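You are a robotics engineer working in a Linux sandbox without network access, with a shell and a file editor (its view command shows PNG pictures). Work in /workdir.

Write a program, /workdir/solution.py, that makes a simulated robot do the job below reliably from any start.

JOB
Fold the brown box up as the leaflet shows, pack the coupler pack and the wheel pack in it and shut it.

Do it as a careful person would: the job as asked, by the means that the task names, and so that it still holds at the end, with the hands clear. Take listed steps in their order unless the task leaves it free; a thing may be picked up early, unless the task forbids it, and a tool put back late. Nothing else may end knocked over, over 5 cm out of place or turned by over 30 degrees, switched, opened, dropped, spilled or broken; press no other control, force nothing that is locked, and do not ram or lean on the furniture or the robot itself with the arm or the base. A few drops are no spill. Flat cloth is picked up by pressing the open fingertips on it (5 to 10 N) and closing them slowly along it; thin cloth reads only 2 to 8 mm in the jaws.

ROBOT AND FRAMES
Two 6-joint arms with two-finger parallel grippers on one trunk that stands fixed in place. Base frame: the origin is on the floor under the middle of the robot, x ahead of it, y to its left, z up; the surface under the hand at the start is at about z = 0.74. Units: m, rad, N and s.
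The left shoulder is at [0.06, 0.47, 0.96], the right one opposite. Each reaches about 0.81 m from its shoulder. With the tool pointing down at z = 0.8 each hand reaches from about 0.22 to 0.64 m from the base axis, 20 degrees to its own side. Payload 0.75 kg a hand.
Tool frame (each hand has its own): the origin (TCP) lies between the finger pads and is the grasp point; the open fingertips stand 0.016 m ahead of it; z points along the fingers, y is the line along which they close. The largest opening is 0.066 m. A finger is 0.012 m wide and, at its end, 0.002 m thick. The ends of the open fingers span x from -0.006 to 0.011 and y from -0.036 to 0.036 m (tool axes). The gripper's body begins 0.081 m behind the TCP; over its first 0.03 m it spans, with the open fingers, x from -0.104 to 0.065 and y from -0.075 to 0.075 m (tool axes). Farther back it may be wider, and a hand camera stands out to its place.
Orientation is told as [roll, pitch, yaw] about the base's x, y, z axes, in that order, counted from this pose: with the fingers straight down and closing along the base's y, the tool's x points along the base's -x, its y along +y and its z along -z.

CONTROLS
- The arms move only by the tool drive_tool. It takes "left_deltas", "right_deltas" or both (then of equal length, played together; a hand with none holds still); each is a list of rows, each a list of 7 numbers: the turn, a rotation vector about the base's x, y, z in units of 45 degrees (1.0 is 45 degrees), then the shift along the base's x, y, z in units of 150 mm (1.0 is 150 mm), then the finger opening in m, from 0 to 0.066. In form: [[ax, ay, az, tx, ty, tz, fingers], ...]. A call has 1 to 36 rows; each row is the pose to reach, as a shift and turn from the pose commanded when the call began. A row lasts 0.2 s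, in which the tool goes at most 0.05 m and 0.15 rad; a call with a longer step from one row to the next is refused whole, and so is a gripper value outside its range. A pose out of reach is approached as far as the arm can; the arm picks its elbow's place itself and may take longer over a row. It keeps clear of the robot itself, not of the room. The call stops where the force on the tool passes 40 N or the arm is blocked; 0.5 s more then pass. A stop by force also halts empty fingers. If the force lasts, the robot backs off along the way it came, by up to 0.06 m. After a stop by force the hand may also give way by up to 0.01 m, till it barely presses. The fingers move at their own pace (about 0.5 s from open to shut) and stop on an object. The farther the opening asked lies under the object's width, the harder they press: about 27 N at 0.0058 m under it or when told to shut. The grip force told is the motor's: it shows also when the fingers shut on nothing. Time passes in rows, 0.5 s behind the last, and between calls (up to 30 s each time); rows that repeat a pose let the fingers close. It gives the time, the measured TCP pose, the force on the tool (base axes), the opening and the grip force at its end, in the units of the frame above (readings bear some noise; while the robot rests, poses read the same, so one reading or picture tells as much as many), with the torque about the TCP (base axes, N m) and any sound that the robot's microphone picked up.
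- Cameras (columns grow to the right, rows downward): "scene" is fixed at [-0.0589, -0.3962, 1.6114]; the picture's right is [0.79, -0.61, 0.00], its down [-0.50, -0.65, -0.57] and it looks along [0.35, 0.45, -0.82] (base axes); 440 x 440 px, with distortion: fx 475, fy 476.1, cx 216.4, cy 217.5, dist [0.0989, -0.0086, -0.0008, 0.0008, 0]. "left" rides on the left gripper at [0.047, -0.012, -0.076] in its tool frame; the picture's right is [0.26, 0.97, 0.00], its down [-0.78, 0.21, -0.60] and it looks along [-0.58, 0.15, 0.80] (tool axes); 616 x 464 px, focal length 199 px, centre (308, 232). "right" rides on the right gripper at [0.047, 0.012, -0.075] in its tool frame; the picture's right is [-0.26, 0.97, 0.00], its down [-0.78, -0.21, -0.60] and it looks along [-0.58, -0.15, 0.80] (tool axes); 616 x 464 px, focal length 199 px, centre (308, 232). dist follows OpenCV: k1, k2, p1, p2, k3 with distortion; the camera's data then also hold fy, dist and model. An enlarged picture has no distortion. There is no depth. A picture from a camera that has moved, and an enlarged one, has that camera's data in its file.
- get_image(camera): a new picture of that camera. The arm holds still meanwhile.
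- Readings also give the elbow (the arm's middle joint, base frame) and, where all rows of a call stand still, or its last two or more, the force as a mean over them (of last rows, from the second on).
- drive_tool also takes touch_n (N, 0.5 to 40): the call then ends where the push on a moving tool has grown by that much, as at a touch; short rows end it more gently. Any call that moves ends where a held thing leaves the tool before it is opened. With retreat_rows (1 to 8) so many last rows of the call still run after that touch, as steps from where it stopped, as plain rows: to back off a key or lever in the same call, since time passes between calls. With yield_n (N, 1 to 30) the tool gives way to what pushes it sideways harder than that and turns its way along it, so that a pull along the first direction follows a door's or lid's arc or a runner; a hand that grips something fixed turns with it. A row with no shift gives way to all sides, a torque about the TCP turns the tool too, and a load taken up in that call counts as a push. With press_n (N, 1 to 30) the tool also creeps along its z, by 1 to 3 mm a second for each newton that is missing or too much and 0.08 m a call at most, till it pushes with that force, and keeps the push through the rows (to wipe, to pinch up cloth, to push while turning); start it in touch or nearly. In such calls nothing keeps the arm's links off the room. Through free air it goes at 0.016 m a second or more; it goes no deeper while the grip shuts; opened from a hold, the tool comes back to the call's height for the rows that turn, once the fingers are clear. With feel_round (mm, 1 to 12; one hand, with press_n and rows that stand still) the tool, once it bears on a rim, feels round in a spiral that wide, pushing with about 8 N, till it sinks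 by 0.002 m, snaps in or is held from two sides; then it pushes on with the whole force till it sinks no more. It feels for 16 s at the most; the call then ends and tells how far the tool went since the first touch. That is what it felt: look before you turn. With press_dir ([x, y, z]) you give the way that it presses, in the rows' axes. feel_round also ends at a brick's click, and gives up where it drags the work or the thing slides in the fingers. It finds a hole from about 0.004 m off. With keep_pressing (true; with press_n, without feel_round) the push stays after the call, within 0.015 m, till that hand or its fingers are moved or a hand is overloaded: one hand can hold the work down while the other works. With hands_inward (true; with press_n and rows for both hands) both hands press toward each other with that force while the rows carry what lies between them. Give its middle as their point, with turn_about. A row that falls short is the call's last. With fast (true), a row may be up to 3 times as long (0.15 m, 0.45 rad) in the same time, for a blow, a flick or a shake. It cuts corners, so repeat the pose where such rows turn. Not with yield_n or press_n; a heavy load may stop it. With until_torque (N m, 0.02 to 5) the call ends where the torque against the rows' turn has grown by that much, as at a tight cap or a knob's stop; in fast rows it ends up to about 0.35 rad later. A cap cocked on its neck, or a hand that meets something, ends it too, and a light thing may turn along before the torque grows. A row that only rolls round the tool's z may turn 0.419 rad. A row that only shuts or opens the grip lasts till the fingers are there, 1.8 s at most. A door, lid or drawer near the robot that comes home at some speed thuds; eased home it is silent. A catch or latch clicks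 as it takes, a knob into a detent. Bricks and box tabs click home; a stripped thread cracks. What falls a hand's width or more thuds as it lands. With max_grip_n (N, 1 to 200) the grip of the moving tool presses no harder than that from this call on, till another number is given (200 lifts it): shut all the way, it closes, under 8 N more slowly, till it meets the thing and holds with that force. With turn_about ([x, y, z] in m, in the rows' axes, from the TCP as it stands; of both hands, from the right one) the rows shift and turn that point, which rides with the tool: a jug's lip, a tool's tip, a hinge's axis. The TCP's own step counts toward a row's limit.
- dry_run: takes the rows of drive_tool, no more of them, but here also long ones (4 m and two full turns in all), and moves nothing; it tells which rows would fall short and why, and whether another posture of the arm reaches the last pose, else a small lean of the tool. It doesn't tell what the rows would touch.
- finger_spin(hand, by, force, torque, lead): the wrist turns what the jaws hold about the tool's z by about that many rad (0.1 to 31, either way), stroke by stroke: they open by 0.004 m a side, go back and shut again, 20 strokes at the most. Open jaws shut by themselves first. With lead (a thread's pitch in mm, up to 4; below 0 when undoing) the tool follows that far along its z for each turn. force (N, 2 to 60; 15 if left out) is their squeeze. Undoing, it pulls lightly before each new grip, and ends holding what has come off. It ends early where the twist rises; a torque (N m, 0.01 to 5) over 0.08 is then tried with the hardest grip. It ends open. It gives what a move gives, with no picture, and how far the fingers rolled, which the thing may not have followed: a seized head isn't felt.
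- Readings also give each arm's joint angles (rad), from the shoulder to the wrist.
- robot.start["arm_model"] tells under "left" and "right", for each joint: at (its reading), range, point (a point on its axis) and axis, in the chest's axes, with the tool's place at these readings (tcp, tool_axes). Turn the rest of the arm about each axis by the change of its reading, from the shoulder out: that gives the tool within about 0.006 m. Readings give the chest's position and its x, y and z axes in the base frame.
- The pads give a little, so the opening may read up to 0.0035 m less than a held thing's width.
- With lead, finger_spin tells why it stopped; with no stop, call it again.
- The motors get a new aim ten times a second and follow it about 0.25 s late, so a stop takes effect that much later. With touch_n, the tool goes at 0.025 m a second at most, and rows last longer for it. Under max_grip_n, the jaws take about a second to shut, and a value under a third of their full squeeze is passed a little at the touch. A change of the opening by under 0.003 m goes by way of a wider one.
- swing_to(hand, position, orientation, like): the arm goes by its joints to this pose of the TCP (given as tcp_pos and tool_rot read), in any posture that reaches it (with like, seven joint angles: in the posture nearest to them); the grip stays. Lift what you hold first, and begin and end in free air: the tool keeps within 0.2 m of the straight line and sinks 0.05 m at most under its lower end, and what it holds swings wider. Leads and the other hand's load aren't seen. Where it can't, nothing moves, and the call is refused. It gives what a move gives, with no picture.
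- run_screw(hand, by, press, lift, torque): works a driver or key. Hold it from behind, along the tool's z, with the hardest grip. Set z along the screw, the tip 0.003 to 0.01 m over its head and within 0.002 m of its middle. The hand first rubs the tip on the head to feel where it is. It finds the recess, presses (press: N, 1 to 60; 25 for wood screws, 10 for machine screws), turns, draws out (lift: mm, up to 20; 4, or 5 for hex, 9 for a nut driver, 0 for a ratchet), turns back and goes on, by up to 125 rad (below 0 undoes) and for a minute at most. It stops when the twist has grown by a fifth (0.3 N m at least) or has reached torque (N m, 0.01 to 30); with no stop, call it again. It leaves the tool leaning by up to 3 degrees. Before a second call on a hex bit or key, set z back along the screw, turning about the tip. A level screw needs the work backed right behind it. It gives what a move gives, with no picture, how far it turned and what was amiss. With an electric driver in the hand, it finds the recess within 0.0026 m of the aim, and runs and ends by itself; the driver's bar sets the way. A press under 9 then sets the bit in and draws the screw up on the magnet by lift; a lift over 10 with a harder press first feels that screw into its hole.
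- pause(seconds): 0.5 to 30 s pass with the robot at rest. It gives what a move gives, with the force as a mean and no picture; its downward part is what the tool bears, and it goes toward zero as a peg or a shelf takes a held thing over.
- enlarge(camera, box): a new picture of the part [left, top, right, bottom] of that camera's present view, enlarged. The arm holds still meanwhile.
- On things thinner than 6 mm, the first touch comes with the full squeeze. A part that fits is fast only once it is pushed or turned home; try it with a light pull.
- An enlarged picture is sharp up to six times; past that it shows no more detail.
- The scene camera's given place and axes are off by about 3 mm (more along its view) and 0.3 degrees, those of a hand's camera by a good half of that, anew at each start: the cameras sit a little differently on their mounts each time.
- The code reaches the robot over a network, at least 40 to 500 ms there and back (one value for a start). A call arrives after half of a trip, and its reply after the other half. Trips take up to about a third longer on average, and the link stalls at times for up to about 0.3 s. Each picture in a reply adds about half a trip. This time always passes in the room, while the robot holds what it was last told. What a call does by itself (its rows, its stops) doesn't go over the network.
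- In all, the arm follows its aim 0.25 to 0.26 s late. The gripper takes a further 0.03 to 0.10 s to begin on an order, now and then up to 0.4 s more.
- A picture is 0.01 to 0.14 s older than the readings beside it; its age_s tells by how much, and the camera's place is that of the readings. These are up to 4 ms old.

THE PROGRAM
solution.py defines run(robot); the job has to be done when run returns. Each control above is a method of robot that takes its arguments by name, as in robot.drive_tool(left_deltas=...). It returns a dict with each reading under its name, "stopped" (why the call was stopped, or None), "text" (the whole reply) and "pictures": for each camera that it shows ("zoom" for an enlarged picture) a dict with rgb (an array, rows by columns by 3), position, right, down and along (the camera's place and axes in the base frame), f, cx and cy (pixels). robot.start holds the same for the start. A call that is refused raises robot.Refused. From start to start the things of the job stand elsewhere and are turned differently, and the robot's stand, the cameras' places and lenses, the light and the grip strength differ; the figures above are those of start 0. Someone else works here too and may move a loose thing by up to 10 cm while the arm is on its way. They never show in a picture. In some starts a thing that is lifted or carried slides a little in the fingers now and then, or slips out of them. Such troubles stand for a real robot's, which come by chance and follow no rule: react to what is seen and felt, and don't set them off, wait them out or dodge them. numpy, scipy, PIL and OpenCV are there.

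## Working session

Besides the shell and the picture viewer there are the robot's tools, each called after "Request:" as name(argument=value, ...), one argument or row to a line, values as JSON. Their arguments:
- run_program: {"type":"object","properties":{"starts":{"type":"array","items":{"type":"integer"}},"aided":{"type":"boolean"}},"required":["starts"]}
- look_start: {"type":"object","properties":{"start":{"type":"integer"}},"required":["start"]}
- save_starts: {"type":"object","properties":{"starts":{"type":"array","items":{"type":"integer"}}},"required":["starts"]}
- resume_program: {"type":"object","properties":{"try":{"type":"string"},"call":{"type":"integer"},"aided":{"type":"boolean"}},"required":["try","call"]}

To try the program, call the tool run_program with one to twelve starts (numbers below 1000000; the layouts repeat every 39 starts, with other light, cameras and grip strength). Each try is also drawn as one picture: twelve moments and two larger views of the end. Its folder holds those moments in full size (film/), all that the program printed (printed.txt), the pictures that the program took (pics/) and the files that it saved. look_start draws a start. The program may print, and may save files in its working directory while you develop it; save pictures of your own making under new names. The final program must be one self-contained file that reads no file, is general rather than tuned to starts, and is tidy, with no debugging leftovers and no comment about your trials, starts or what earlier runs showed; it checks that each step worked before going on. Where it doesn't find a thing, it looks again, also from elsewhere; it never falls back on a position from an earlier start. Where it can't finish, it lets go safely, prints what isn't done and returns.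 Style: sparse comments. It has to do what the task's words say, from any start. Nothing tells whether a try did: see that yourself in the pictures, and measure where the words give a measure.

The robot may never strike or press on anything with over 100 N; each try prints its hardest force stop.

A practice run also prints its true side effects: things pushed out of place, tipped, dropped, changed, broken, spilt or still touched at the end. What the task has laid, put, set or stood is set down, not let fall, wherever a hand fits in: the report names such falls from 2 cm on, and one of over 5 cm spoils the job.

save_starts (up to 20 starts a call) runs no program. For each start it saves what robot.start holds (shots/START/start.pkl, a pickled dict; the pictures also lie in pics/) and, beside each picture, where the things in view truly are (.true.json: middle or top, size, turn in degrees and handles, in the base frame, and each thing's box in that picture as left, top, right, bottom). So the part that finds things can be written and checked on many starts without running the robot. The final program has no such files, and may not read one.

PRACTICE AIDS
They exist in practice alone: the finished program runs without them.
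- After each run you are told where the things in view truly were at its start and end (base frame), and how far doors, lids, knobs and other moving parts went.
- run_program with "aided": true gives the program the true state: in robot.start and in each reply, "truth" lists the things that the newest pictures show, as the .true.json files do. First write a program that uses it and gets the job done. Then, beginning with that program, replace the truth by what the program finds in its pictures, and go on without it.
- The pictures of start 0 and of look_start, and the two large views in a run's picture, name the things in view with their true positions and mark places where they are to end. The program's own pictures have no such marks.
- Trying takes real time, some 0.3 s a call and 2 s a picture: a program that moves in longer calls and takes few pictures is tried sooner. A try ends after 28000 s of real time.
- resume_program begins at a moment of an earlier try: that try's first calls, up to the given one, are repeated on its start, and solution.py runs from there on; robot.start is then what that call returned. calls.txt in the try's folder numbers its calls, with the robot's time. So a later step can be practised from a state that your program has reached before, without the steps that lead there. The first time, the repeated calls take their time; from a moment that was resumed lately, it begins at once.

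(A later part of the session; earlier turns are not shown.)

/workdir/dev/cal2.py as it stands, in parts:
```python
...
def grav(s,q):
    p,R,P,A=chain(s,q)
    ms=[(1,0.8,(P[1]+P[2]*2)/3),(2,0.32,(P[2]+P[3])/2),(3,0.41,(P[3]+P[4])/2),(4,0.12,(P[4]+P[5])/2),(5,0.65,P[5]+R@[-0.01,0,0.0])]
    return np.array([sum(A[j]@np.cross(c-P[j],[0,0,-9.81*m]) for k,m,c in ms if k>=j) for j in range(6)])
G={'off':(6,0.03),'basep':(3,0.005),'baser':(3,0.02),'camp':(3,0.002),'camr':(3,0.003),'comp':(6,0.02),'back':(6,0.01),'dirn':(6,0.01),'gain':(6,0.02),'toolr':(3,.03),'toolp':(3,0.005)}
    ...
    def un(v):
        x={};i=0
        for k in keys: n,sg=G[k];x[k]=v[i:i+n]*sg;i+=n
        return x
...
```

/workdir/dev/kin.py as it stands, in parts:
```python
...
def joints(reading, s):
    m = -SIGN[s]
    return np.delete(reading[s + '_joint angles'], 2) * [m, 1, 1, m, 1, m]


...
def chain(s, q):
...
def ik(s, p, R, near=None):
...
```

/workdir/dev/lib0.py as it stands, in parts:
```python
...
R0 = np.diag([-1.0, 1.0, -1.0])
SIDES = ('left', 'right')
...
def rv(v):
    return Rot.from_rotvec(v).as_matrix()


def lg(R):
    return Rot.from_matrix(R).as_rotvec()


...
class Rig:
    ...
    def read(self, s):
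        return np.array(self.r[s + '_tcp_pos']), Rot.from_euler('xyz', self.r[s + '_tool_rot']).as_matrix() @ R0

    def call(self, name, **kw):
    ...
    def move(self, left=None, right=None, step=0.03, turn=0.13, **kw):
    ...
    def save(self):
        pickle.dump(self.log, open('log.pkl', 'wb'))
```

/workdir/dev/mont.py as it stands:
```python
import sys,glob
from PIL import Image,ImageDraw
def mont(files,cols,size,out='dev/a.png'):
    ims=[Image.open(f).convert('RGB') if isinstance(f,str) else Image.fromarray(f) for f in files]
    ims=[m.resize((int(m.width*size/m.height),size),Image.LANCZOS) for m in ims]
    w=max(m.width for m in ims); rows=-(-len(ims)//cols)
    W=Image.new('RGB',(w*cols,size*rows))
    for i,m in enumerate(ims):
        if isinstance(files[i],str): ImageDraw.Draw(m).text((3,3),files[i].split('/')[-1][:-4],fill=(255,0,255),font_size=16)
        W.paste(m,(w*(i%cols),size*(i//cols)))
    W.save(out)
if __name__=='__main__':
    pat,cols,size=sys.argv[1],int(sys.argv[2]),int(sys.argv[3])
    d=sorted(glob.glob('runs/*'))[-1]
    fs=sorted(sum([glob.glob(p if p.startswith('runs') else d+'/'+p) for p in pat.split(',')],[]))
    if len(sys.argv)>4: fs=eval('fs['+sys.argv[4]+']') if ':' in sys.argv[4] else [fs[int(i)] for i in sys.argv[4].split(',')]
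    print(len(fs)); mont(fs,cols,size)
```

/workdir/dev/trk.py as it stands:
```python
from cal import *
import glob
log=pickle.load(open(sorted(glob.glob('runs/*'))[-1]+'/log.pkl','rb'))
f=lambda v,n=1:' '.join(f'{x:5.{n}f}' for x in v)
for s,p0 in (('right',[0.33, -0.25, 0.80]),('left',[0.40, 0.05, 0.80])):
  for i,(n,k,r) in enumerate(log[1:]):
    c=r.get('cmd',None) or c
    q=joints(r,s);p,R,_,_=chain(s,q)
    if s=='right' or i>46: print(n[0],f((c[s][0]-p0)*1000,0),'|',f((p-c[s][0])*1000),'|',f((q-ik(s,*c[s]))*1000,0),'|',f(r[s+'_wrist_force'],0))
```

Request:
run_program(
  starts=[8],
  aided=true,
)

```text
start 8: the program ran to its end; ended at 66 s after 68 calls; force stops 8, the hardest at 70 N; side effects: none; picture: runs/006_start8/film.png
truly, at the start (base frame, m): brown box middle [0.422, -0.024, 0.741], turned 11.0 degrees; coupler pack middle [0.469, 0.348, 0.748], turned -152.0 degrees; brown box inside top [0.422, -0.022, 0.743], turned 11.0 degrees; wheel pack middle [0.448, -0.303, 0.748], turned 58.0 degrees; brown box left front ear middle [0.32, -0.14, 0.741], turned to -0.0 degrees (shut 90.0, open 0.0); brown box inner wall middle [0.45, -0.174, 0.741], turned to -0.0 degrees (shut 90.0, open 0.0); brown box wall top middle [0.445, -0.146, 0.741], turned to -0.0 degrees (shut 90.0, open 0.0); brown box front wall middle [0.44, -0.117, 0.741], turned to -0.0 degrees (shut 90.0, open 0.0); brown box left lid wing middle [0.278, 0.139, 0.741], turned to 0.0 degrees (shut 90.0, open 0.0); brown box lid middle [0.388, 0.157, 0.741], turned to -0.0 degrees (shut 90.0, open 0.0); brown box back wall middle [0.405, 0.069, 0.741], turned to -0.0 degrees (shut 90.0, open 0.0); brown box left back ear middle [0.285, 0.046, 0.741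], turned to 0.0 degrees (shut 90.0, open 0.0); brown box left side middle [0.302, -0.047, 0.741], turned to 0.0 degrees (shut 90.0, open 0.0); brown box lid flap middle [0.372, 0.24, 0.741], turned to 0.0 degrees (shut 90.0, open 0.0); brown box right front ear middle [0.56, -0.095, 0.741], turned to -0.0 degrees (shut 90.0, open 0.0); brown box right lid wing middle [0.497, 0.181, 0.741], turned to 0.0 degrees (shut 90.0, open 0.0)
truly, at the end (base frame, m): brown box middle [0.422, -0.027, 0.742], turned 10.0 degrees; coupler pack middle [0.469, 0.348, 0.748], turned -152.0 degrees; brown box inside top [0.422, -0.025, 0.743], turned 10.0 degrees; wheel pack middle [0.448, -0.303, 0.748], turned 58.0 degrees; brown box back wall middle [0.405, 0.067, 0.741], turned to -0.0 degrees (shut 90.0, open 0.0); brown box lid middle [0.389, 0.155, 0.741], turned to 0.0 degrees (shut 90.0, open 0.0); brown box left front ear middle [0.319, -0.142, 0.742], turned to -0.0 degrees (shut 90.0, open 0.0); brown box left back ear middle [0.285, 0.045, 0.742], turned to 0.1 degrees (shut 90.0, open 0.0); brown box left side middle [0.302, -0.048, 0.742], turned to 0.1 degrees (shut 90.0, open 0.0); brown box right back ear middle [0.525, 0.088, 0.742], turned to 0.1 degrees (shut 90.0, open 0.0); brown box left lid wing middle [0.279, 0.138, 0.742], turned to 0.0 degrees (shut 90.0, open 0.0); brown box inner wall middle [0.449, -0.176, 0.741], turned to -0.0 degrees (shut 90.0, open 0.0); brown box wall top middle [0.444, -0.148, 0.742], turned to -0.0 degrees (shut 90.0, open 0.0); brown box right side middle [0.542, -0.005, 0.742], turned to 0.0 degrees (shut 90.0, open 0.0); brown box right lid wing middle [0.498, 0.177, 0.742], turned to 0.0 degrees (shut 90.0, open 0.0);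 brown box front wall middle [0.439, -0.12, 0.741], turned to 0.0 degrees (shut 90.0, open 0.0)
truly, parts that move: brown box left front ear turns from 90 (shut) to 0 (open) degrees: -0 at the start, -0 to -0 on the way, -0 at the end; brown box inner wall turns from 90 (shut) to 0 (open) degrees: -0 at the start, -0 to -0 on the way, -0 at the end; brown box wall top turns from 90 (shut) to 0 (open) degrees: -0 at the start, -0 to -0 on the way, -0 at the end; brown box front wall turns from 90 (shut) to 0 (open) degrees: -0 at the start, -0 to -0 on the way, 0 at the end; brown box left lid wing turns from 90 (shut) to 0 (open) degrees: 0 at the start, 0 to 0 on the way, 0 at the end; brown box lid turns from 90 (shut) to 0 (open) degrees: -0 at the start, -0 to -0 on the way, 0 at the end; brown box back wall turns from 90 (shut) to 0 (open) degrees: -0 at the start, -0 to -0 on the way, -0 at the end; brown box left back ear turns from 90 (shut) to 0 (open) degrees: 0 at the start, 0 to 0.1 on the way, 0.1 at the end
STOP stopped in row 1 (right hand): the force on the tool passed its limit at 55 N (the readings are from after the stop); the commanded pose is now the measured one
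STOP stopped in row 1 (right hand): the force on the tool passed its limit at 56 N (the readings are from after the stop); the commanded pose is now the measured one
STOP stopped in row 1 (right hand): the force on the tool passed its limit at 70 N (the readings are from after the stop); the commanded pose is now the measured one
STOP stopped in row 1 (right hand): the force on the tool passed its limit at 50 N (the readings are from after the stop); the commanded pose is now the measured one
STOP stopped in row 1 (right hand): the force on the tool passed its limit at 52 N (the readings are from after the stop); the commanded pose is now the measured one
STOP stopped in row 1 (right hand): the force on the tool passed its limit at 52 N (the readings are from after the stop); the commanded pose is now the measured one
STOP stopped in row 1 (right hand): the force on the tool passed its limit at 47 N (the readings are from after the stop); the commanded pose is now the measured one
STOP stopped in row 1 (right hand): the force on the tool passed its limit at 43 N (the readings are from after the stop); the commanded pose is now the measured one
```

```bash
cd /workdir; python3 dev/trk.py | tr -s ' '
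```

```text
d 0 0 60 | -4.5 0.4 1.6 | -4 -10 -2 45 35 -54 | 5 5 -3
d 0 0 0 | 1.2 0.7 9.3 | -13 -32 2 -250 9 225 | -1 2 1
p 0 0 0 | 1.5 0.5 8.8 | -13 -30 3 -200 10 188 | -1 2 2
p 0 0 0 | 1.3 -0.5 8.4 | -15 -30 5 -200 10 188 | -1 2 1
p 0 0 0 | 1.3 -0.5 8.4 | -15 -30 5 -200 10 188 | -1 2 1
d 0 0 0 | 0.5 -1.1 7.9 | -15 -30 7 -200 10 188 | -1 2 2
d 2 0 0 | -1.4 -1.4 7.5 | -11 -32 13 -163 11 154 | -3 -1 2
d 4 0 0 | -3.9 -3.4 4.9 | -12 -28 19 -164 13 153 | -7 -2 2
d 6 0 0 | -3.9 -3.0 4.2 | -11 -25 18 -143 13 133 | -6 -3 4
d 8 0 0 | -4.4 -2.9 4.9 | -11 -28 19 -170 14 158 | -6 -3 4
d 10 0 0 | -3.6 -3.0 6.1 | -13 -31 17 -184 14 173 | -6 -3 4
d 14 0 0 | -4.0 -3.0 5.5 | -12 -29 18 -155 15 144 | -6 -2 4
d 20 0 0 | -4.1 -3.5 4.8 | -13 -27 20 -88 18 79 | -7 -3 2
d 18 0 0 | -2.3 -3.6 4.6 | -17 -24 14 -139 19 125 | -3 -2 2
d 16 0 0 | -0.5 -2.6 4.9 | -18 -20 8 -155 20 144 | 1 -1 -0
d 14 0 0 | 0.6 -1.1 5.0 | -18 -17 2 -185 20 174 | 1 -1 0
d 12 0 0 | 2.7 0.3 5.5 | -18 -14 -4 -172 21 161 | 4 2 -1
d 10 0 0 | 0.6 0.2 3.7 | -16 -11 -1 -179 21 169 | 4 1 -2
d 6 0 0 | -0.5 -0.1 1.4 | -15 -5 -0 -194 20 184 | 6 2 -3
d 0 0 0 | -1.0 -1.2 -1.4 | -16 3 0 -191 17 178 | 8 3 -4
d 0 2 0 | -1.9 -1.5 -1.2 | -15 1 4 -173 20 164 | 5 2 -3
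d 0 4 0 | -4.3 -3.0 -2.1 | -14 -1 11 -190 17 180 | 4 1 -4
d 0 6 0 | -5.5 -4.0 -2.3 | -14 -4 15 -198 18 185 | 2 -1 -2
d 0 8 0 | -5.8 -4.9 -2.1 | -15 -6 18 -208 17 194 | -1 -4 -1
d 0 10 0 | -5.2 -6.0 -1.6 | -18 -8 18 -235 16 225 | -1 -3 -2
d 0 14 0 | -5.8 -4.0 0.0 | -12 -13 17 -275 15 266 | -0 -4 0
d 0 20 0 | -4.1 -4.1 3.2 | -15 -23 20 -286 16 277 | -2 -5 2
d 0 18 0 | -3.4 -1.6 3.7 | -9 -20 13 -272 13 262 | -0 1 0
d 0 16 0 | -0.9 -1.8 3.9 | -13 -18 8 -241 11 231 | 1 3 1
d 0 14 0 | -0.7 -1.3 3.5 | -11 -15 5 -233 9 222 | 1 4 -2
d 0 12 0 | -0.8 -0.7 3.0 | -10 -13 4 -222 9 214 | 4 4 -2
d 0 10 0 | -0.3 -1.8 2.2 | -14 -10 4 -205 11 194 | 3 4 -2
d 0 6 0 | -0.6 -1.8 0.8 | -13 -6 2 -198 9 187 | 4 5 -2
d 0 0 0 | -2.5 -1.7 -1.8 | -11 1 2 -202 9 190 | 6 5 -4
d 0 0 2 | -2.8 -1.8 -3.4 | -11 7 4 -149 15 141 | 6 4 -5
d 0 0 4 | -3.5 -1.2 -1.8 | -11 1 6 -165 20 156 | 7 5 -5
d 0 0 6 | -3.4 -2.1 -2.7 | -15 4 7 -156 24 144 | 6 3 -4
d 0 0 8 | -4.0 -3.3 -3.1 | -15 2 9 -146 22 140 | 5 2 -4
d 0 0 10 | -5.0 -2.2 -3.4 | -11 3 10 -110 23 103 | 4 2 -4
d 0 0 14 | -4.6 -3.2 -4.9 | -15 8 9 -45 27 38 | 3 3 -3
d 0 0 20 | -5.6 -4.8 -6.0 | -15 8 12 -5 24 4 | 0 -1 -2
d 0 0 18 | -4.6 -3.8 -3.1 | -15 0 9 -82 26 72 | 1 1 -1
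d 0 0 16 | -3.3 -2.5 0.4 | -15 -9 8 -111 27 96 | -0 -0 -1
d 0 0 14 | -2.3 -1.5 3.2 | -15 -17 7 -148 27 136 | 1 -1 -0
d 0 0 12 | -1.9 -1.2 5.0 | -15 -22 6 -214 26 206 | 0 -0 0
d 0 0 10 | -0.3 0.1 7.6 | -13 -28 6 -178 21 168 | -2 -0 1
d 0 0 6 | 0.9 -0.6 8.1 | -15 -29 5 -222 15 209 | -3 0 1
d 0 0 0 | 0.3 -1.3 8.1 | -13 -32 3 -303 0 287 | -2 -2 2
d 0 0 -30 | 0.8 -0.3 9.4 | -13 -35 6 -133 -10 119 | 1 2 4
d 0 0 -34 | 0.8 -0.5 8.7 | -13 -33 7 -111 -7 98 | 1 1 4
d 0 0 -38 | -0.6 -0.9 8.7 | -11 -35 10 -103 -11 91 | 0 -1 4
d 0 0 -42 | -0.9 -0.6 8.9 | -11 -36 12 -102 -8 85 | 1 2 5
d 0 0 -46 | -2.1 -1.5 7.2 | -11 -32 14 -95 -8 80 | -0 -1 5
d 0 0 -50 | -1.8 -1.6 9.4 | -11 -40 16 -89 -13 73 | -12 -9 25
d 0 0 -54 | -1.7 -1.8 13.1 | -11 -55 21 -86 -18 71 | -16 -14 34
d 0 0 -58 | -1.3 -1.1 17.8 | -11 -72 25 -91 -22 66 | -14 -12 27
d 0 0 -62 | -1.8 -0.8 21.7 | -2 -88 30 -53 -36 41 | -3 -3 10
d 0 0 -66 | -1.1 -1.4 26.0 | -1 -105 36 -31 -42 19 | -4 -1 10
d 0 0 -62 | -1.6 -1.6 21.8 | 1 -88 35 -11 -27 -1 | -2 -3 10
d 0 0 -58 | -1.8 -1.5 17.9 | -2 -72 32 -21 -12 7 | -1 -2 8
d 0 0 -54 | -1.5 -1.2 14.1 | -1 -55 30 -1 4 -15 | -2 -3 11
d 0 0 -50 | -1.7 -1.9 9.4 | -1 -38 25 9 6 -13 | -2 -2 10
d 0 0 -46 | -1.5 -1.4 5.8 | 1 -25 16 12 1 -14 | -4 -4 10
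d 0 0 -42 | -2.0 -1.1 1.7 | -1 -8 14 4 15 -9 | -7 -6 8
d 0 0 -38 | -1.7 -0.9 -2.4 | -2 9 8 8 22 -12 | -0 -2 0
d 0 0 -34 | -3.2 -1.6 -6.1 | -1 19 5 1 16 -3 | -0 -1 -6
d 0 0 -30 | -4.0 -2.6 -7.9 | -2 24 4 -5 11 -0 | 1 -1 -8
d 0 0 0 | -3.4 -1.6 -9.4 | -1 29 2 51 12 -55 | 2 -0 -4
d 0 0 0 | -3.8 4.1 3.1 | -7 -20 19 323 -10 -328 | -4 4 5
d 0 0 -30 | -0.2 1.1 7.2 | -5 -21 8 -17 -21 25 | -0 -1 1
d 0 0 -34 | -0.2 2.1 5.2 | -5 -18 10 -126 -21 125 | -1 1 3
d 0 0 -38 | -0.8 1.3 6.0 | -7 -19 12 -183 -16 184 | -1 -2 3
d 0 0 -42 | -1.6 2.3 5.6 | -7 -21 16 -181 -16 179 | -0 -0 3
d 0 0 -46 | -2.0 2.6 4.7 | -7 -19 18 -189 -11 186 | -1 0 2
d 0 0 -50 | -1.0 2.7 7.4 | -5 -25 20 -179 -8 174 | -2 1 6
d 0 0 -54 | -0.6 2.0 11.3 | -5 -34 23 -158 -8 153 | -4 6 12
d 0 0 -58 | -0.4 1.1 14.9 | -5 -42 24 -120 -10 114 | -2 2 3
d 0 0 -62 | 1.5 -3.5 19.9 | -7 -46 13 -85 -12 76 | 5 -6 -1
d 0 0 -66 | 2.0 -4.3 23.4 | -4 -52 16 -33 -5 26 | 1 1 2
d 0 0 -62 | 2.9 -4.6 19.2 | -4 -40 10 -78 1 73 | 2 -5 -0
d 0 0 -58 | 3.4 -3.7 15.0 | -0 -29 7 -59 9 54 | 2 -2 0
d 0 0 -54 | 5.0 -3.6 11.7 | 2 -18 2 -106 16 103 | 3 -4 -1
d 0 0 -50 | 3.1 -4.4 7.9 | 2 -9 -3 -31 18 15 | 2 -2 -0
d 0 0 -46 | 2.3 -3.2 3.5 | 3 -0 -5 -7 16 -1 | 1 -3 -1
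d 0 0 -42 | 1.4 -2.2 -0.7 | 2 7 -7 -6 10 8 | 4 -5 0
d 0 0 -38 | 0.7 -1.1 -4.2 | 2 14 -7 -22 10 24 | 4 -6 -4
d 0 0 -34 | -1.2 1.0 -8.5 | 2 19 -2 -40 10 43 | 4 -5 -7
d 0 0 -30 | -1.2 2.0 -11.7 | 2 26 -4 -64 7 67 | 3 -4 -7
d 0 0 0 | -3.1 2.7 -14.9 | -0 29 5 -277 -3 271 | 2 -3 -4
```

```bash
cd /workdir && cat > dev/cal4.py <<'E'
from cal import *
exec(open('dev/cal2.py').read().split('G={')[0])
for run,s in [('005_start8','left'),('005_start8','right'),('005_start1','left')]:
    log=pickle.load(open(f'runs/{run}/log.pkl','rb'))
    prev=None;A=[]
    for n,k,r in log:
        if n=='drive_tool' and s+'_deltas' in k:
            c=r['cmd'][s]
            if prev is not None:
                Q=np.array([ik(s,prev[0]+(c[0]-prev[0])*t,rv(lg(c[1]@prev[1].T)*t)@prev[1]) for t in np.linspace(0,1,30)])
                q=joints(r,s);run_=[]
                for j in range(6):
                    d=np.diff(Q[:,j]);i=len(d)-1
                    while i>0 and d[i-1]*d[-1]>0:i-=1
                    run_.append(d[i:].sum())
                if Q[:,4].min()>0.2: A.append([(q-Q[-1])*1000,run_,grav(s,q),(Q[-1]-Q[-2])*29/len(k[s+'_deltas'])*5])
            prev=c
    A=np.array(A);print(run,s,len(A))
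    for j in range(6):
        ok=abs(A[:,1,j])>0.07;a=A[ok][:,:,j]
        M=np.c_[np.sign(a[:,1]),a[:,2]-a[:,2].mean(),np.sign(a[:,1])*(abs(a[:,2])-abs(a[:,2]).mean()),np.ones(len(a)),a[:,3]]
        k=np.linalg.lstsq(M,a[:,0],rcond=None)[0]
        print(' ',j,ok.sum(),'fric,sag/g,fric/g,const,vel',k.round(1),'res %.1f'%np.std(M@k-a[:,0]),'g %.1f'%a[:,2].mean())
log=pickle.load(open(f'runs/005_start1/log.pkl','rb'))
ks=set()
for n,k,r in log:
    for l in r['text'].split('\n'):
        if not l.startswith(('left_','right_','chest','clock','taken')) and 'joints allow' not in l: print(l[:300])
E
python3 dev/cal4.py
```

```text
005_start8 left 24
  0 21 fric,sag/g,fric/g,const,vel [  2.1   0.    0.    4.9 -18.4] res 5.9 g 0.0
  1 23 fric,sag/g,fric/g,const,vel [-14.    0.6  -0.    2.  -10.2] res 8.5 g 7.0
  2 21 fric,sag/g,fric/g,const,vel [-15.2   2.9  30.1  16.4  19.7] res 15.7 g 3.3
  3 16 fric,sag/g,fric/g,const,vel [ -5.6 -84.5 -68.    0.9 -50.4] res 20.3 g 0.1
  4 16 fric,sag/g,fric/g,const,vel [-7.9  8.7 45.6 12.9 15.4] res 23.6 g 0.2
  5 23 fric,sag/g,fric/g,const,vel [ 15.5 695.8 575.9   3.6 -38.4] res 19.3 g -0.0
005_start8 right 34
  0 20 fric,sag/g,fric/g,const,vel [-7.5 -0.   0.  -5.8 15.1] res 5.8 g 0.0
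  1 17 fric,sag/g,fric/g,const,vel [-19.3   3.1   1.3   5.1 -13.3] res 8.4 g 7.1
  2 21 fric,sag/g,fric/g,const,vel [ -2.4   9.6   8.3   9.7 -14.6] res 16.4 g 3.2
  3 20 fric,sag/g,fric/g,const,vel [ -19.7 -195.2 -159.3   17.4   -9. ] res 17.7 g -0.1
  4 16 fric,sag/g,fric/g,const,vel [   7.2   -8.5 -111.8    3.9  -17.4] res 17.2 g 0.1
  5 31 fric,sag/g,fric/g,const,vel [  -9.3  688.2 -201.1   -8.7    3.4] res 19.1 g 0.0
005_start1 left 23
  0 18 fric,sag/g,fric/g,const,vel [  5.5   0.    0.    4.9 -14.4] res 6.8 g 0.0
  1 21 fric,sag/g,fric/g,const,vel [-17.2   1.8  -2.2  -0.9  -8.9] res 6.5 g 6.2
  2 22 fric,sag/g,fric/g,const,vel [-13.6  -1.2  17.9  14.2   8.7] res 12.9 g 3.1
  3 17 fric,sag/g,fric/g,const,vel [   6.  -196.6 -292.5    0.   -67.2] res 23.5 g 0.0
  4 18 fric,sag/g,fric/g,const,vel [-21.6 -30.7  94.8  19.6  48.5] res 19.3 g 0.2
  5 23 fric,sag/g,fric/g,const,vel [  15.3  615.5 -105.4    8.7  -29.4] res 27.5 g -0.0
right hand out of reach, approached as far as the arm can: row 13 (row 13: the arm would meet the robot's body; short by 0.005 m and 0.105 rad)
```

```bash
cd /workdir && cat > dev/e4.py <<'E'

def run(robot):
    g = Rig(robot)
    rng = np.random.default_rng(0)
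    try:
        for s in SIDES: g.cmd[s] = (g.cmd[s][0], R0)
        base = {'right': np.array([0.3, 0.6, 1.1, 0.3, 1.0, 0]), 'left': np.array([-0.3, 0.15, 2.0, -0.3, 0.8, 1.0])}
        q = dict(base)
        g.move(**{s: [(*chain(s, q[s])[:2], 0.0)] for s in SIDES})
        for i in range(56):
            n = [2, 4, 8, 3][i % 4]
            way = {}
            for s in SIDES:
                d = rng.uniform(0.05, 0.11, 6) * np.sign(rng.normal(size=6) * 0.06 - (q[s] - base[s])) * [1, 1, 1, 1.5, 1.5, 1.5]
                way[s] = [(*chain(s, q[s] + d * (k + 1) / n)[:2], 0.0) for k in range(n)]
                q[s] = q[s] + d
            g.move(**way, step=0.049, turn=0.149)
            if i % 8 == 5: g.call('pause', seconds=0.5)
    finally:
        g.save()
E
cat dev/lib0.py dev/kin.py dev/e4.py > solution.py
cat > dev/cal5.py <<'E'
from cal import *
import glob
exec(open('dev/cal2.py').read().split('G={')[0])
for run in sorted(glob.glob('runs/007*')):
  for s in SIDES:
    log=pickle.load(open(f'{run}/log.pkl','rb'))
    prev=None;A=[];B=[]
    for n,k,r in log:
        if n=='pause': B.append((joints(r,s)-q)*np.sign(A[-1][1])*1000)
        if n=='drive_tool':
            c=ik(s,*r['cmd'][s]);q=joints(r,s)
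            if prev is not None: A.append([(q-c)*1000,c-prev,grav(s,q),(c-prev)/len(k[s+'_deltas'])*5])
            prev=c
    A=np.array(A);print(run,s,len(A),'creep',np.mean(B,0))
    for j in range(6):
        a=A[:,:,j]
        M=np.c_[np.sign(a[:,1]),np.ones(len(a)),a[:,3]]
        k=np.linalg.lstsq(M,a[:,0],rcond=None)[0]
        print(' ',j,'fric,const,vel',k.round(1),'res %.1f'%np.std(M@k-a[:,0]),'g %.1f'%a[:,2].mean())
E
```

```text
(no output)
```

Request:
run_program(
  starts=[8],
  aided=true,
)

```text
start 8: the program ran to its end; ended at 98 s after 64 calls; force stops 0; side effects: none; picture: runs/007_start8/film.png
truly, at the start (base frame, m): brown box middle [0.422, -0.024, 0.741], turned 11.0 degrees; coupler pack middle [0.469, 0.348, 0.748], turned -152.0 degrees; brown box inside top [0.422, -0.022, 0.743], turned 11.0 degrees; wheel pack middle [0.448, -0.303, 0.748], turned 58.0 degrees; brown box left front ear middle [0.32, -0.14, 0.741], turned to -0.0 degrees (shut 90.0, open 0.0); brown box inner wall middle [0.45, -0.174, 0.741], turned to -0.0 degrees (shut 90.0, open 0.0); brown box wall top middle [0.445, -0.146, 0.741], turned to -0.0 degrees (shut 90.0, open 0.0); brown box front wall middle [0.44, -0.117, 0.741], turned to -0.0 degrees (shut 90.0, open 0.0); brown box left lid wing middle [0.278, 0.139, 0.741], turned to 0.0 degrees (shut 90.0, open 0.0); brown box lid middle [0.388, 0.157, 0.741], turned to -0.0 degrees (shut 90.0, open 0.0); brown box back wall middle [0.405, 0.069, 0.741], turned to -0.0 degrees (shut 90.0, open 0.0); brown box left back ear middle [0.285, 0.046, 0.741], turned to 0.0 degrees (shut 90.0, open 0.0); brown box left side middle [0.302, -0.047, 0.741], turned to 0.0 degrees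 (shut 90.0, open 0.0); brown box lid flap middle [0.372, 0.24, 0.741], turned to 0.0 degrees (shut 90.0, open 0.0); brown box right front ear middle [0.56, -0.095, 0.741], turned to -0.0 degrees (shut 90.0, open 0.0); brown box right lid wing middle [0.497, 0.181, 0.741], turned to 0.0 degrees (shut 90.0, open 0.0)
truly, at the end (base frame, m): brown box middle [0.422, -0.024, 0.741], turned 11.0 degrees; coupler pack middle [0.469, 0.348, 0.748], turned -152.0 degrees; brown box inside top [0.422, -0.022, 0.743], turned 11.0 degrees; wheel pack middle [0.448, -0.303, 0.748], turned 58.0 degrees; brown box lid flap middle [0.372, 0.24, 0.741], turned to 0.0 degrees (shut 90.0, open 0.0); brown box lid middle [0.388, 0.157, 0.741], turned to -0.0 degrees (shut 90.0, open 0.0); brown box right lid wing middle [0.497, 0.181, 0.741], turned to 0.0 degrees (shut 90.0, open 0.0); brown box left lid wing middle [0.278, 0.139, 0.741], turned to 0.0 degrees (shut 90.0, open 0.0); brown box back wall middle [0.405, 0.069, 0.741], turned to -0.0 degrees (shut 90.0, open 0.0); brown box right back ear middle [0.525, 0.091, 0.741], turned to 0.0 degrees (shut 90.0, open 0.0); brown box right front ear middle [0.56, -0.095, 0.741], turned to -0.0 degrees (shut 90.0, open 0.0); brown box left back ear middle [0.285, 0.046, 0.741], turned to 0.0 degrees (shut 90.0, open 0.0); brown box inner wall middle [0.45, -0.174, 0.741], turned to -0.0 degrees (shut 90.0, open 0.0); box leaflet middle [0.768, 0.024, 0.873], turned -108.0 degrees; blue plug middle [0.726, -0.455, 0.747], turned -90.0 degrees; brown box wall top middle [0.445, -0.146, 0.741], turned to -0.0 degrees (shut 90.0, open 0.0)
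truly, parts that move: brown box left front ear turns from 90 (shut) to 0 (open) degrees: -0 at the start, -0 to -0 on the way, -0 at the end; brown box inner wall turns from 90 (shut) to 0 (open) degrees: -0 at the start, -0 to -0 on the way, -0 at the end; brown box wall top turns from 90 (shut) to 0 (open) degrees: -0 at the start, -0 to -0 on the way, -0 at the end; brown box front wall turns from 90 (shut) to 0 (open) degrees: -0 at the start, -0 to -0 on the way, -0 at the end; brown box left lid wing turns from 90 (shut) to 0 (open) degrees: 0 at the start, 0 to 0 on the way, 0 at the end; brown box lid turns from 90 (shut) to 0 (open) degrees: -0 at the start, -0 to -0 on the way, -0 at the end; brown box back wall turns from 90 (shut) to 0 (open) degrees: -0 at the start, -0 to -0 on the way, -0 at the end; brown box left back ear turns from 90 (shut) to 0 (open) degrees: 0 at the start, 0 to 0 on the way, 0 at the end
```

```bash
cd /workdir; python3 dev/cal5.py
```

```text
runs/007_start8 left 56 creep [1.71 0.71 2.14 1.29 1.14 1.71]
  0 fric,const,vel [-3.5  4.5 -0. ] res 3.2 g 0.0
  1 fric,const,vel [-16.8   1.4  -2.7] res 4.0 g 5.2
  2 fric,const,vel [ -5.2  -7.1 -16.6] res 5.3 g 3.2
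  3 fric,const,vel [ -3.2  -4.1 -11. ] res 4.8 g 0.2
  4 fric,const,vel [-4.6 32.4 -2.1] res 5.0 g 0.2
  5 fric,const,vel [-3.8  3.9  1.8] res 7.3 g 0.0
runs/007_start8 right 56 creep [0.71 1.29 1.14 0.86 2.43 2.14]
  0 fric,const,vel [-2.1 -2.  -4.5] res 2.1 g 0.0
  1 fric,const,vel [-25.6  21.3   7.7] res 5.1 g 8.2
  2 fric,const,vel [-8.1 -7.2 -3.4] res 9.3 g 3.9
  3 fric,const,vel [-4.4  2.8 -3.3] res 3.0 g -0.2
  4 fric,const,vel [-6.2 15.1  1.4] res 6.3 g 0.3
  5 fric,const,vel [-2.9  0.4 -4.1] res 4.2 g 0.0
```

```bash
cd /workdir && cat > dev/cal6.py <<'E'
from cal import *
import glob
from scipy.optimize import least_squares
exec(open('dev/cal2.py').read().split('G={')[0])
log=pickle.load(open(f'runs/007_start8/log.pkl','rb'))
print('wall',sum(r.get('wall',0) for n,k,r in log))
for s in SIDES:
    D=[];prev=None
    for n,k,r in log:
        if n=='drive_tool':
            c=ik(s,*r['cmd'][s]);q=joints(r,s)
            if prev is not None: D.append((r['cmd'][s],q,np.sign(c-prev),grav(s,q),(c-prev)/len(k[s+'_deltas'])*5))
            prev=c
    def f(x):
        return np.array([(q-ik(s,c[0]+x[:3]/1000,rv(x[3:6]/1000)@c[1]))*1000-(-sg*(x[6:12]+x[12:18]*abs(g))+x[18:24]*g+x[24:30]*v) for c,q,sg,g,v in D])
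    r=least_squares(lambda x:np.r_[f(x).ravel(),x*.3],np.zeros(30))
    print(s);print(r.x.reshape(5,6).round(1));e=f(r.x);print(e.std(0))
    for j in (1,2,5): print(' '.join('%d'%v for v in e[:,j].round()))
E
python3 dev/cal6.py
```

```text
wall 141.65897941589355
left
[[ -1.4   0.3   9.7  -6.8   2.7  -6. ]
 [  3.6   5.1   4.9   5.3   4.2   3.9]
 [ -0.    2.    0.7 -11.4   4.3   1. ]
 [  0.    4.    0.9   0.6   0.8   4. ]
 [ -0.6  -3.9  -5.3  -0.2  -0.3   4.1]]
[3.15 2.87 4.59 3.31 5.03 5.9 ]
0 1 -3 2 -2 1 2 2 4 4 5 -1 -3 2 -2 2 -1 -1 1 -8 6 0 2 0 -2 -1 0 0 3 -1 -2 -6 -5 -6 -1 1 -1 -2 -2 -3 2 0 0 4 2 3 -1 0 4 -4 6 -1 2 -3 1 2
3 3 -2 -1 4 -1 -8 -3 -11 -8 1 -1 -7 -4 4 0 9 7 -3 4 -6 -6 -1 4 -4 -2 -2 4 -9 0 1 5 4 6 2 1 1 0 3 -2 -3 4 -4 -4 -2 -4 9 -1 4 10 -2 6 -1 5 4 -3
0 -5 -7 0 2 3 1 2 -5 5 1 2 -7 6 0 4 -15 -5 -7 -9 1 -5 1 -6 -12 -7 -6 -4 -1 -2 -4 -7 -3 8 2 -5 -5 -8 3 4 4 5 -5 2 3 7 3 -3 8 7 9 8 0 13 1 13
right
[[-0.1 -0.6  9.8  4.9 -7.8  1.8]
 [ 2.3  8.5  0.5  5.   4.5  2.7]
 [ 0.   1.8  2.6 -3.1  3.2 -1.1]
 [-0.   3.9  1.  -7.1  4.3 -1. ]
 [-3.1  0.5  6.7 -2.3 -1.9 -4.9]]
[2.14 4.72 7.54 2.77 5.61 3.91]
6 5 1 1 2 5 2 -6 -3 -5 -2 6 0 -1 0 3 -3 -1 -3 -3 1 8 1 -6 -7 8 -1 -1 9 2 2 -5 -7 -6 2 3 0 10 9 2 4 3 -3 1 -2 2 -11 -8 6 -2 -6 2 -4 0 -8 -3
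-5 0 5 -6 -5 -17 -5 18 5 12 -4 -5 5 13 3 -3 2 -3 2 1 2 -8 -3 9 8 -11 4 0 -10 -2 -1 6 2 13 -2 -5 0 -14 -14 0 -13 -9 8 0 0 3 15 10 -11 7 0 -5 -1 0 9 -2
-2 -6 -3 4 3 5 -4 -8 -3 -3 0 4 -2 1 1 0 -3 4 -5 0 -9 -5 7 -3 3 0 -2 2 -2 2 4 -3 0 -5 3 2 7 4 2 -2 -4 5 5 -1 1 6 1 1 1 -5 6 2 -8 -3 -5 -2
```

```bash
cd /workdir && cat > dev/arm.py <<'E'
import cv2
import numpy as np
from scipy.spatial.transform import Rotation

SIDES = ('left', 'right')
SIGN = {'left': 1.0, 'right': -1.0}
X, Y, Z = np.eye(3)
DOWN = np.diag([-1.0, 1.0, -1.0])
MM = 1e-3
OPEN = 0.066
rad, deg, norm = np.radians, np.degrees, np.linalg.norm

AXES = (Z, Y, Y, Z, Y, Z)
LINKS = np.array([[0, 0, 0], [0.0595, 0, 0.3], [0, 0, 0.2], [0, 0, 0.1], [0, 0, 0.1048], [0, 0, 0.095]])
UPPER, FORE, HAND, KINK = np.hypot(0.0595, 0.3), 0.3, 0.1998, np.arctan2(0.0595, 0.3)
LOW = np.array([-3.0, -1.75, 0.3, -3.0, -1.78, -3.0])
HIGH = np.array([3.0, 1.2, 2.95, 3.0, 2.15, 3.0])
TIP = np.array([0.003, 0, 0.016])
SAG = np.array([0, 3.95, 2.5, 5.0, 10.0, 0]) * 1e-3
STICK = np.array([3.0, 7.0, 4.0, 4.5, 4.5, 3.0]) * 1e-3
STICK_LOAD = np.array([0, 1.9, 1.6, 0, 3.5, 0]) * 1e-3
SOFT = np.array([6.0, 3.8, 4.4, 25.0, 25.0, 25.0]) * 1e-3


class Trouble(Exception):
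    pass


def turn(axis, a):
    x, y, z = axis
    K = np.array([[0, -z, y], [z, 0, -x], [-y, x, 0]])
    return np.eye(3) + np.sin(a) * K + (1 - np.cos(a)) * K @ K


def exp(v):
    a = norm(v)
    return turn(np.asarray(v) / a, a) if a > 1e-12 else np.eye(3)


def log(R):
    return Rotation.from_matrix(R).as_rotvec()


def wrap(a):
    return (a + np.pi) % (2 * np.pi) - np.pi


def aim(heading, lean, roll=0.0):
    """Tool axes for fingers leaning from straight down toward a heading; degrees."""
    return turn(Z, rad(heading)) @ turn(Y, rad(-lean)) @ turn(Z, rad(roll)) @ DOWN


def shoulder(side):
    return np.array([0.06, 0.47 * SIGN[side], 0.96])


def chain(side, q):
    p, R, points, axes = shoulder(side), np.eye(3), [], []
    for axis, a, link in zip(AXES, q, LINKS):
        points.append(p)
        axes.append(R @ axis)
        R = R @ turn(axis, a)
        p = p + R @ link
    return p, R, np.array(points), np.array(axes)


def gravity(side, q):
    _, R, P, A = chain(side, q)
    mass = np.array([0, 0.8, 0.32, 0.41, 0.12, 0.65])
    at = np.array([P[0], (P[1] + 2 * P[2]) / 3, (P[2] + P[3]) / 2, (P[3] + P[4]) / 2, (P[4] + P[5]) / 2, P[5] - 0.01 * R[:, 0]])
    lever = np.cumsum((mass[:, None] * at)[::-1], 0)[::-1] - np.cumsum(mass[::-1])[::-1, None] * P
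    return 9.81 * (A[:, 1] * lever[:, 0] - A[:, 0] * lever[:, 1])


def postures(side, p, R):
    w = p - HAND * R[:, 2] - shoulder(side)
    c = (w @ w - UPPER ** 2 - FORE ** 2) / (2 * UPPER * FORE)
    if abs(c) > 1:
        return []
    bend = np.arccos(c)
    waist = np.arctan2(w[1], w[0])
    lift = np.arctan2(np.hypot(w[0], w[1]), w[2]) - np.arctan2(FORE * np.sin(bend), UPPER + FORE * c)
    M = (turn(Z, waist) @ turn(Y, lift + bend)).T @ R
    a, b, c = np.arctan2(M[1, 2], M[0, 2]), np.arccos(np.clip(M[2, 2], -1, 1)), np.arctan2(M[2, 1], -M[2, 0])
    both = [np.array([waist, lift - KINK, bend + KINK, *w]) for w in ((a, b, c), (wrap(a + np.pi), -b, wrap(c + np.pi)))]
    return [q for q in both if np.all(q > LOW) and np.all(q < HIGH)]


class Arm:
    """One arm: its calibration, what it was last told, and the rows queued for it."""

    def __init__(self, side, reply):
        self.side = side
        self.offset, self.base = np.zeros(6), np.zeros(3)
        self.flex = np.array([0, 0, 0.004, 0, 0, 0])
        self.read(reply)
        self.sent = chain(side, self.q - SAG * gravity(side, self.q))[:2]
        self.goal, self.way = self.q, np.zeros(6)
        self.grip, self.force = float(np.clip(self.width, 0, OPEN)), np.zeros(3)
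        self.rows = []

    def read(self, reply):
        m = -SIGN[self.side]
        self.q = np.delete(reply[self.side + '_joint angles'], 2) * [m, 1, 1, m, 1, m]
        self.width = reply[self.side + '_width']
        self.felt = np.array(reply[self.side + '_wrist_force'])

    def pose(self, q=None):
        """True place of the point between the fingertips, and the tool's axes."""
        q = self.q if q is None else q
        p, R = chain(self.side, q + self.offset + self.flex * gravity(self.side, q))[:2]
        return p + self.base + R @ TIP, R

    def options(self, p, R):
        return [q - self.offset - self.flex * gravity(self.side, q) for q in postures(self.side, p - R @ TIP - self.base, R)]

    def solve(self, p, R, bend=0):
        found = [q for q in self.options(p, R) if q[4] * bend >= 0]
        if not found:
            raise Trouble(f'the {self.side} hand cannot reach {np.round(p, 3)}')
        return min(found, key=lambda q: norm(q - self.goal))

    def add(self, q):
        self.rows.append((q, self.grip, self.force))
        self.goal = q

    def hold(self, n=1, grip=None, force=None):
        self.grip = self.grip if grip is None else grip
        self.force = self.force if force is None else np.array(force, float)
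        for _ in range(n):
            self.add(self.goal)
        return self

    def line(self, p, R=None, step=0.02, grip=None, force=None):
        self.hold(0, grip, force)
        p0, R0 = self.pose(self.goal)
        spin = np.zeros(3) if R is None else log(R @ R0.T)
        n = int(max(norm(p - p0) / step, norm(spin) / 0.12)) + 1
        for t in np.arange(1, n + 1) / n:
            self.add(self.solve(p0 + (p - p0) * t, exp(spin * t) @ R0))
        return self

    def shift(self, by, **how):
        return self.line(self.pose(self.goal)[0] + by, **how)

    def swing(self, p, R, bend=0, grip=None):
        self.hold(0, grip, (0, 0, 0))
        q0, q1 = self.goal, self.solve(np.array(p, float), R, bend)
        n = int(np.max(abs(q1 - q0) / [0.07, 0.07, 0.09, 0.2, 0.12, 0.25])) + 1
        for t in np.arange(1, n + 1) / n:
            self.add(q0 + (q1 - q0) * t)
        return self

    def orders(self, last):
        """Poses to command for the queued rows, led by the joints' sag and friction."""
        out = []
        for q, grip, force in self.rows:
            self.way = np.clip(self.way + (q - last) / 0.002, -1, 1)
            last = q
            g = gravity(self.side, q)
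            p, R, P, A = chain(self.side, q)
            push = SOFT * (np.cross(A, p + R @ TIP - P) @ force)
            out.append((*chain(self.side, q - SAG * g + self.way * (STICK + STICK_LOAD * abs(g)) + push)[:2], grip))
        self.rows = []
        return out


class Rig:
    def __init__(self, robot):
        self.robot = robot
        self.arms = self.left, self.right = [Arm(s, robot.start) for s in SIDES]
        self.heard = ''

    def call(self, name, **args):
        reply = getattr(self.robot, name)(**args)
        if 'left_tcp_pos' in reply:
            for arm in self.arms:
                arm.read(reply)
        return reply

    def sync(self):
        n = max(len(arm.rows) for arm in self.arms)
        for arm in self.arms:
            arm.hold(n - len(arm.rows))

    def go(self, **how):
        """Play the queued rows of both arms; False if the robot stopped them."""
        busy = [arm for arm in self.arms if arm.rows]
        if len(busy) == 2:
            self.sync()
        last, rows = [arm.sent for arm in busy], []
        for row in zip(*[arm.orders(getattr(arm, 'was', arm.q)) for arm in busy]):
            moves = [(p - p0, log(R @ R0.T)) for (p, R, _), (p0, R0) in zip(row, last)]
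            n = int(max(max(norm(d) / 0.049, norm(w) / 0.148) for d, w in moves)) + 1
            for t in np.arange(1, n + 1) / n:
                rows.append([(p0 + d * t, exp(w * t) @ R0, r[2]) for (d, w), (p0, R0), r in zip(moves, last, row)])
            last = [r[:2] for r in row]
        self.heard = ''
        for k in range(0, len(rows), 36):
            args = dict(how)
            for arm, part in zip(busy, zip(*rows[k:k + 36])):
                p0, R0 = arm.sent
                args[arm.side + '_deltas'] = [np.r_[log(R @ R0.T) / rad(45), (p - p0) / 0.15, grip].tolist() for p, R, grip in part]
                arm.sent, arm.was = part[-1][:2], arm.goal
            reply = self.call('drive_tool', **args)
            self.heard += reply['text']
            if reply['stopped'] or 'out of reach' in reply['text']:
                for arm in busy:
                    arm.sent = chain(arm.side, arm.q)[:2]
                    arm.goal = arm.was = arm.q
                return False
        return True
E
cat > dev/dbg.py <<'E'

import pickle, time, traceback
np.set_printoptions(precision=1, suppress=True, linewidth=200)
LOG = []
SHORT = {'left side': 'sL', 'right side': 'sR', 'left front ear': 'feL', 'right front ear': 'feR', 'left back ear': 'beL', 'right back ear': 'beR', 'front wall': 'front', 'wall top': 'top', 'inner wall': 'inner', 'back wall': 'back', 'lid': 'lid', 'left lid wing': 'wL', 'right lid wing': 'wR', 'lid flap': 'flap'}
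TRUTH = {}
NOTES = []
def say(*a):
    NOTES.append(' '.join(str(x) for x in a))
def truth_line(reply):
    T = {t['name']: t for t in reply.get('truth', [])}
    TRUTH.update(T)
    b = T.get('brown box')
    return (f"box {b['centre']} {b['yaw']} t{b['tilt']} " if b else '') + ' '.join(f"{v}={T['brown box ' + k]['now']:.0f}" for k, v in SHORT.items() if 'brown box ' + k in T and abs(T['brown box ' + k]['now']) > 0.7)
_call = Rig.call
def call(self, name, **args):
    t = time.time()
    r = _call(self, name, **args)
    LOG.append((name, args, r, {a.side: (a.goal, a.q) for a in self.arms}))
    odd = [l[:150] for l in r['text'].split('\n') if not l.startswith(('left_', 'right_', 'chest', 'clock', 'taken')) and 'joints allow' not in l]
    if r['pictures']:
        say(len(LOG), 'pic', args['camera'], truth_line(r))
    else:
        truth_line(r)
        say(len(LOG), name[:5], r.get('clock'), *[f"{a.side[0]}: e{(a.pose()[0] - a.pose(a.goal)[0]) * 1000} F{a.felt.round()} w{a.width * 1000:.0f}" + (' BRANCH' if abs(a.q - a.goal).max() > 0.6 else '') for a in self.arms if a.side + '_deltas' in args], *odd)
    return r
Rig.call = call
def dump():
    pickle.dump(LOG, open('log.pkl', 'wb'))
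    open('notes.txt', 'w').write('\n'.join(NOTES) + '\n')
def true_frame():
    b = TRUTH['brown box']
    return np.array([*b['centre'][:2], 0.74]), b['yaw']
E
cat > dev/cal7.py <<'E'
exec(open('dev/cal2.py').read().split('for keys in')[0])
G['camp']=(3,0.0007)
src=open('dev/cal2.py').read().split('for keys in')[1].split('\n',1)[1]
exec("for keys in [['off','camp','camr','basep','comp']]:\n"+src+"    print({k:v.round(4).tolist() for k,v in un(r.x).items()})\n")
st=pickle.load(open('shots/8/start.pkl','rb'));c=st['pictures']['right'];p,R,_,_=chain('right',joints(st,'right'))
for (u,v),y in [((372,171),.033),((372,187),.033),((243,204),-.033),((250,217),-.033)]:
    o=R.T@(c['position']-p);d=R.T@(c['along']+c['right']*(u-308)/199.2+c['down']*(v-232)/199.2)
    print((o+d*(0.016-o[2])/d[2])*1000)
E
python3 dev/cal7.py | tail -8
```

```text
  005_start1 left cost 144 med mm [0.91 1.18 0.42] deg [0.25 0.14 0.2 ]
{'off': [-0.0086, -0.0135, 0.0005, 0.0183, 0.0012, 0.0028], 'camp': [-0.0011, -0.0005, -0.0026], 'camr': [0.0017, -0.0008, 0.0004], 'basep': [0.0041, -0.0033, -0.0027], 'comp': [0.0, 0.0, 0.0045, -0.0006, -0.0022, -0.0423]}
  005_start1 right cost 156 med mm [0.44 0.7  0.55] deg [0.15 0.21 0.11]
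{'off': [-0.0085, -0.0049, -0.013, 0.0221, 0.0285, 0.0211], 'camp': [-0.0006, -0.0004, -0.001], 'camr': [0.0037, 0.0011, 0.0004], 'basep': [0.0074, 0.0027, -0.002], 'comp': [0.0, 0.0, 0.007, 0.0066, 0.001, -0.066]}
[ 8.46 33.05 16.  ]
[ 0.37 32.48 16.  ]
[  8.   -32.93  16.  ]
[ -0.27 -32.8   16.  ]
```

```bash
cd /workdir && sed -i 's/TIP = np.array(\[0.003/TIP = np.array([0.004/' dev/arm.py && cat > dev/x0.py <<'E'

def setup(robot):
    g = Rig(robot); L, R = g.arms
    L.offset = np.array([-0.0086, -0.0135, 0.0005, 0.0183, 0.0012, 0.0028]); L.base = np.array([0.0041, -0.0033, -0.002]); L.flex[2] = 0.0045
    R.offset = np.array([-0.0085, -0.0049, -0.013, 0.0221, 0.0285, 0.0211]); R.base = np.array([0.0074, 0.0027, -0.002]); R.flex[2] = 0.007
    truth_line(robot.start)
    return g, L, R
def run(robot):
    g, L, R = setup(robot)
    try:
        main(g, L, R)
    except Exception:
        say(traceback.format_exc()[-900:])
    dump()
def B(u, v, z):
    c, yaw = true_frame()
    return c + turn(Z, rad(yaw)) @ np.array([u, v, z]) * MM
def A(h, lean, roll=0):
    return aim(h + true_frame()[1], lean, roll)
def lower(R, w=OPEN):
    return R[:, 1] * np.sign(R[2, 1]) * w / 2
def zoom(g, p, r=0.13):
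    c = g.robot.start['pictures']['scene']; d = p - c['position']; z = d @ c['along']
    u, v, k = c['cx'] + c['f'] * (d @ c['right']) / z, c['cy'] + c['f'] * (d @ c['down']) / z, c['f'] * r / z
    g.call('enlarge', camera='scene', box=[int(max(0, u - k)), int(max(0, v - k)), int(min(440, u + k)), int(min(440, v + k))])
E
cat > dev/e5.py <<'E'
def main(g, L, R):
    Rl = aim(-55, 0); Rr = A(90, 57, 90)
    L.swing(B(0, 90, 50), Rl, grip=0.03)
    R.swing(B(-30, -195, 150), A(70, 25, 90)).swing(B(0, -195, 40) + lower(Rr), Rr, bend=-1)
    g.go()
    L.line(B(0, 90, 10), step=0.01).line(B(0, 90, 3), step=0.003).hold(2, force=(0, 0, -8))
    R.line(B(0, -190, 8) + lower(Rr), step=0.01)
    g.go()
    g.call('get_image', camera='right')
    R.line(B(0, -188, 1) + lower(Rr), step=0.003).hold(1, force=(0, 0, -3)); g.go()
    g.call('get_image', camera='right')
    for v in (-176, -170, -160):
        R.line(B(0, v, 1) + lower(Rr), step=0.003); g.go()
        g.call('get_image', camera='right')
    zoom(g, B(0, -150, 20))
    for v, z in ((-158, 10), (-150, 30)):
        R.line(B(0, v, z) + lower(Rr), step=0.004, force=(0, 0, 0)); g.go()
        g.call('get_image', camera='right')
E
cat dev/arm.py dev/dbg.py dev/x0.py dev/e5.py > solution.py
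```

```text
(no output)
```

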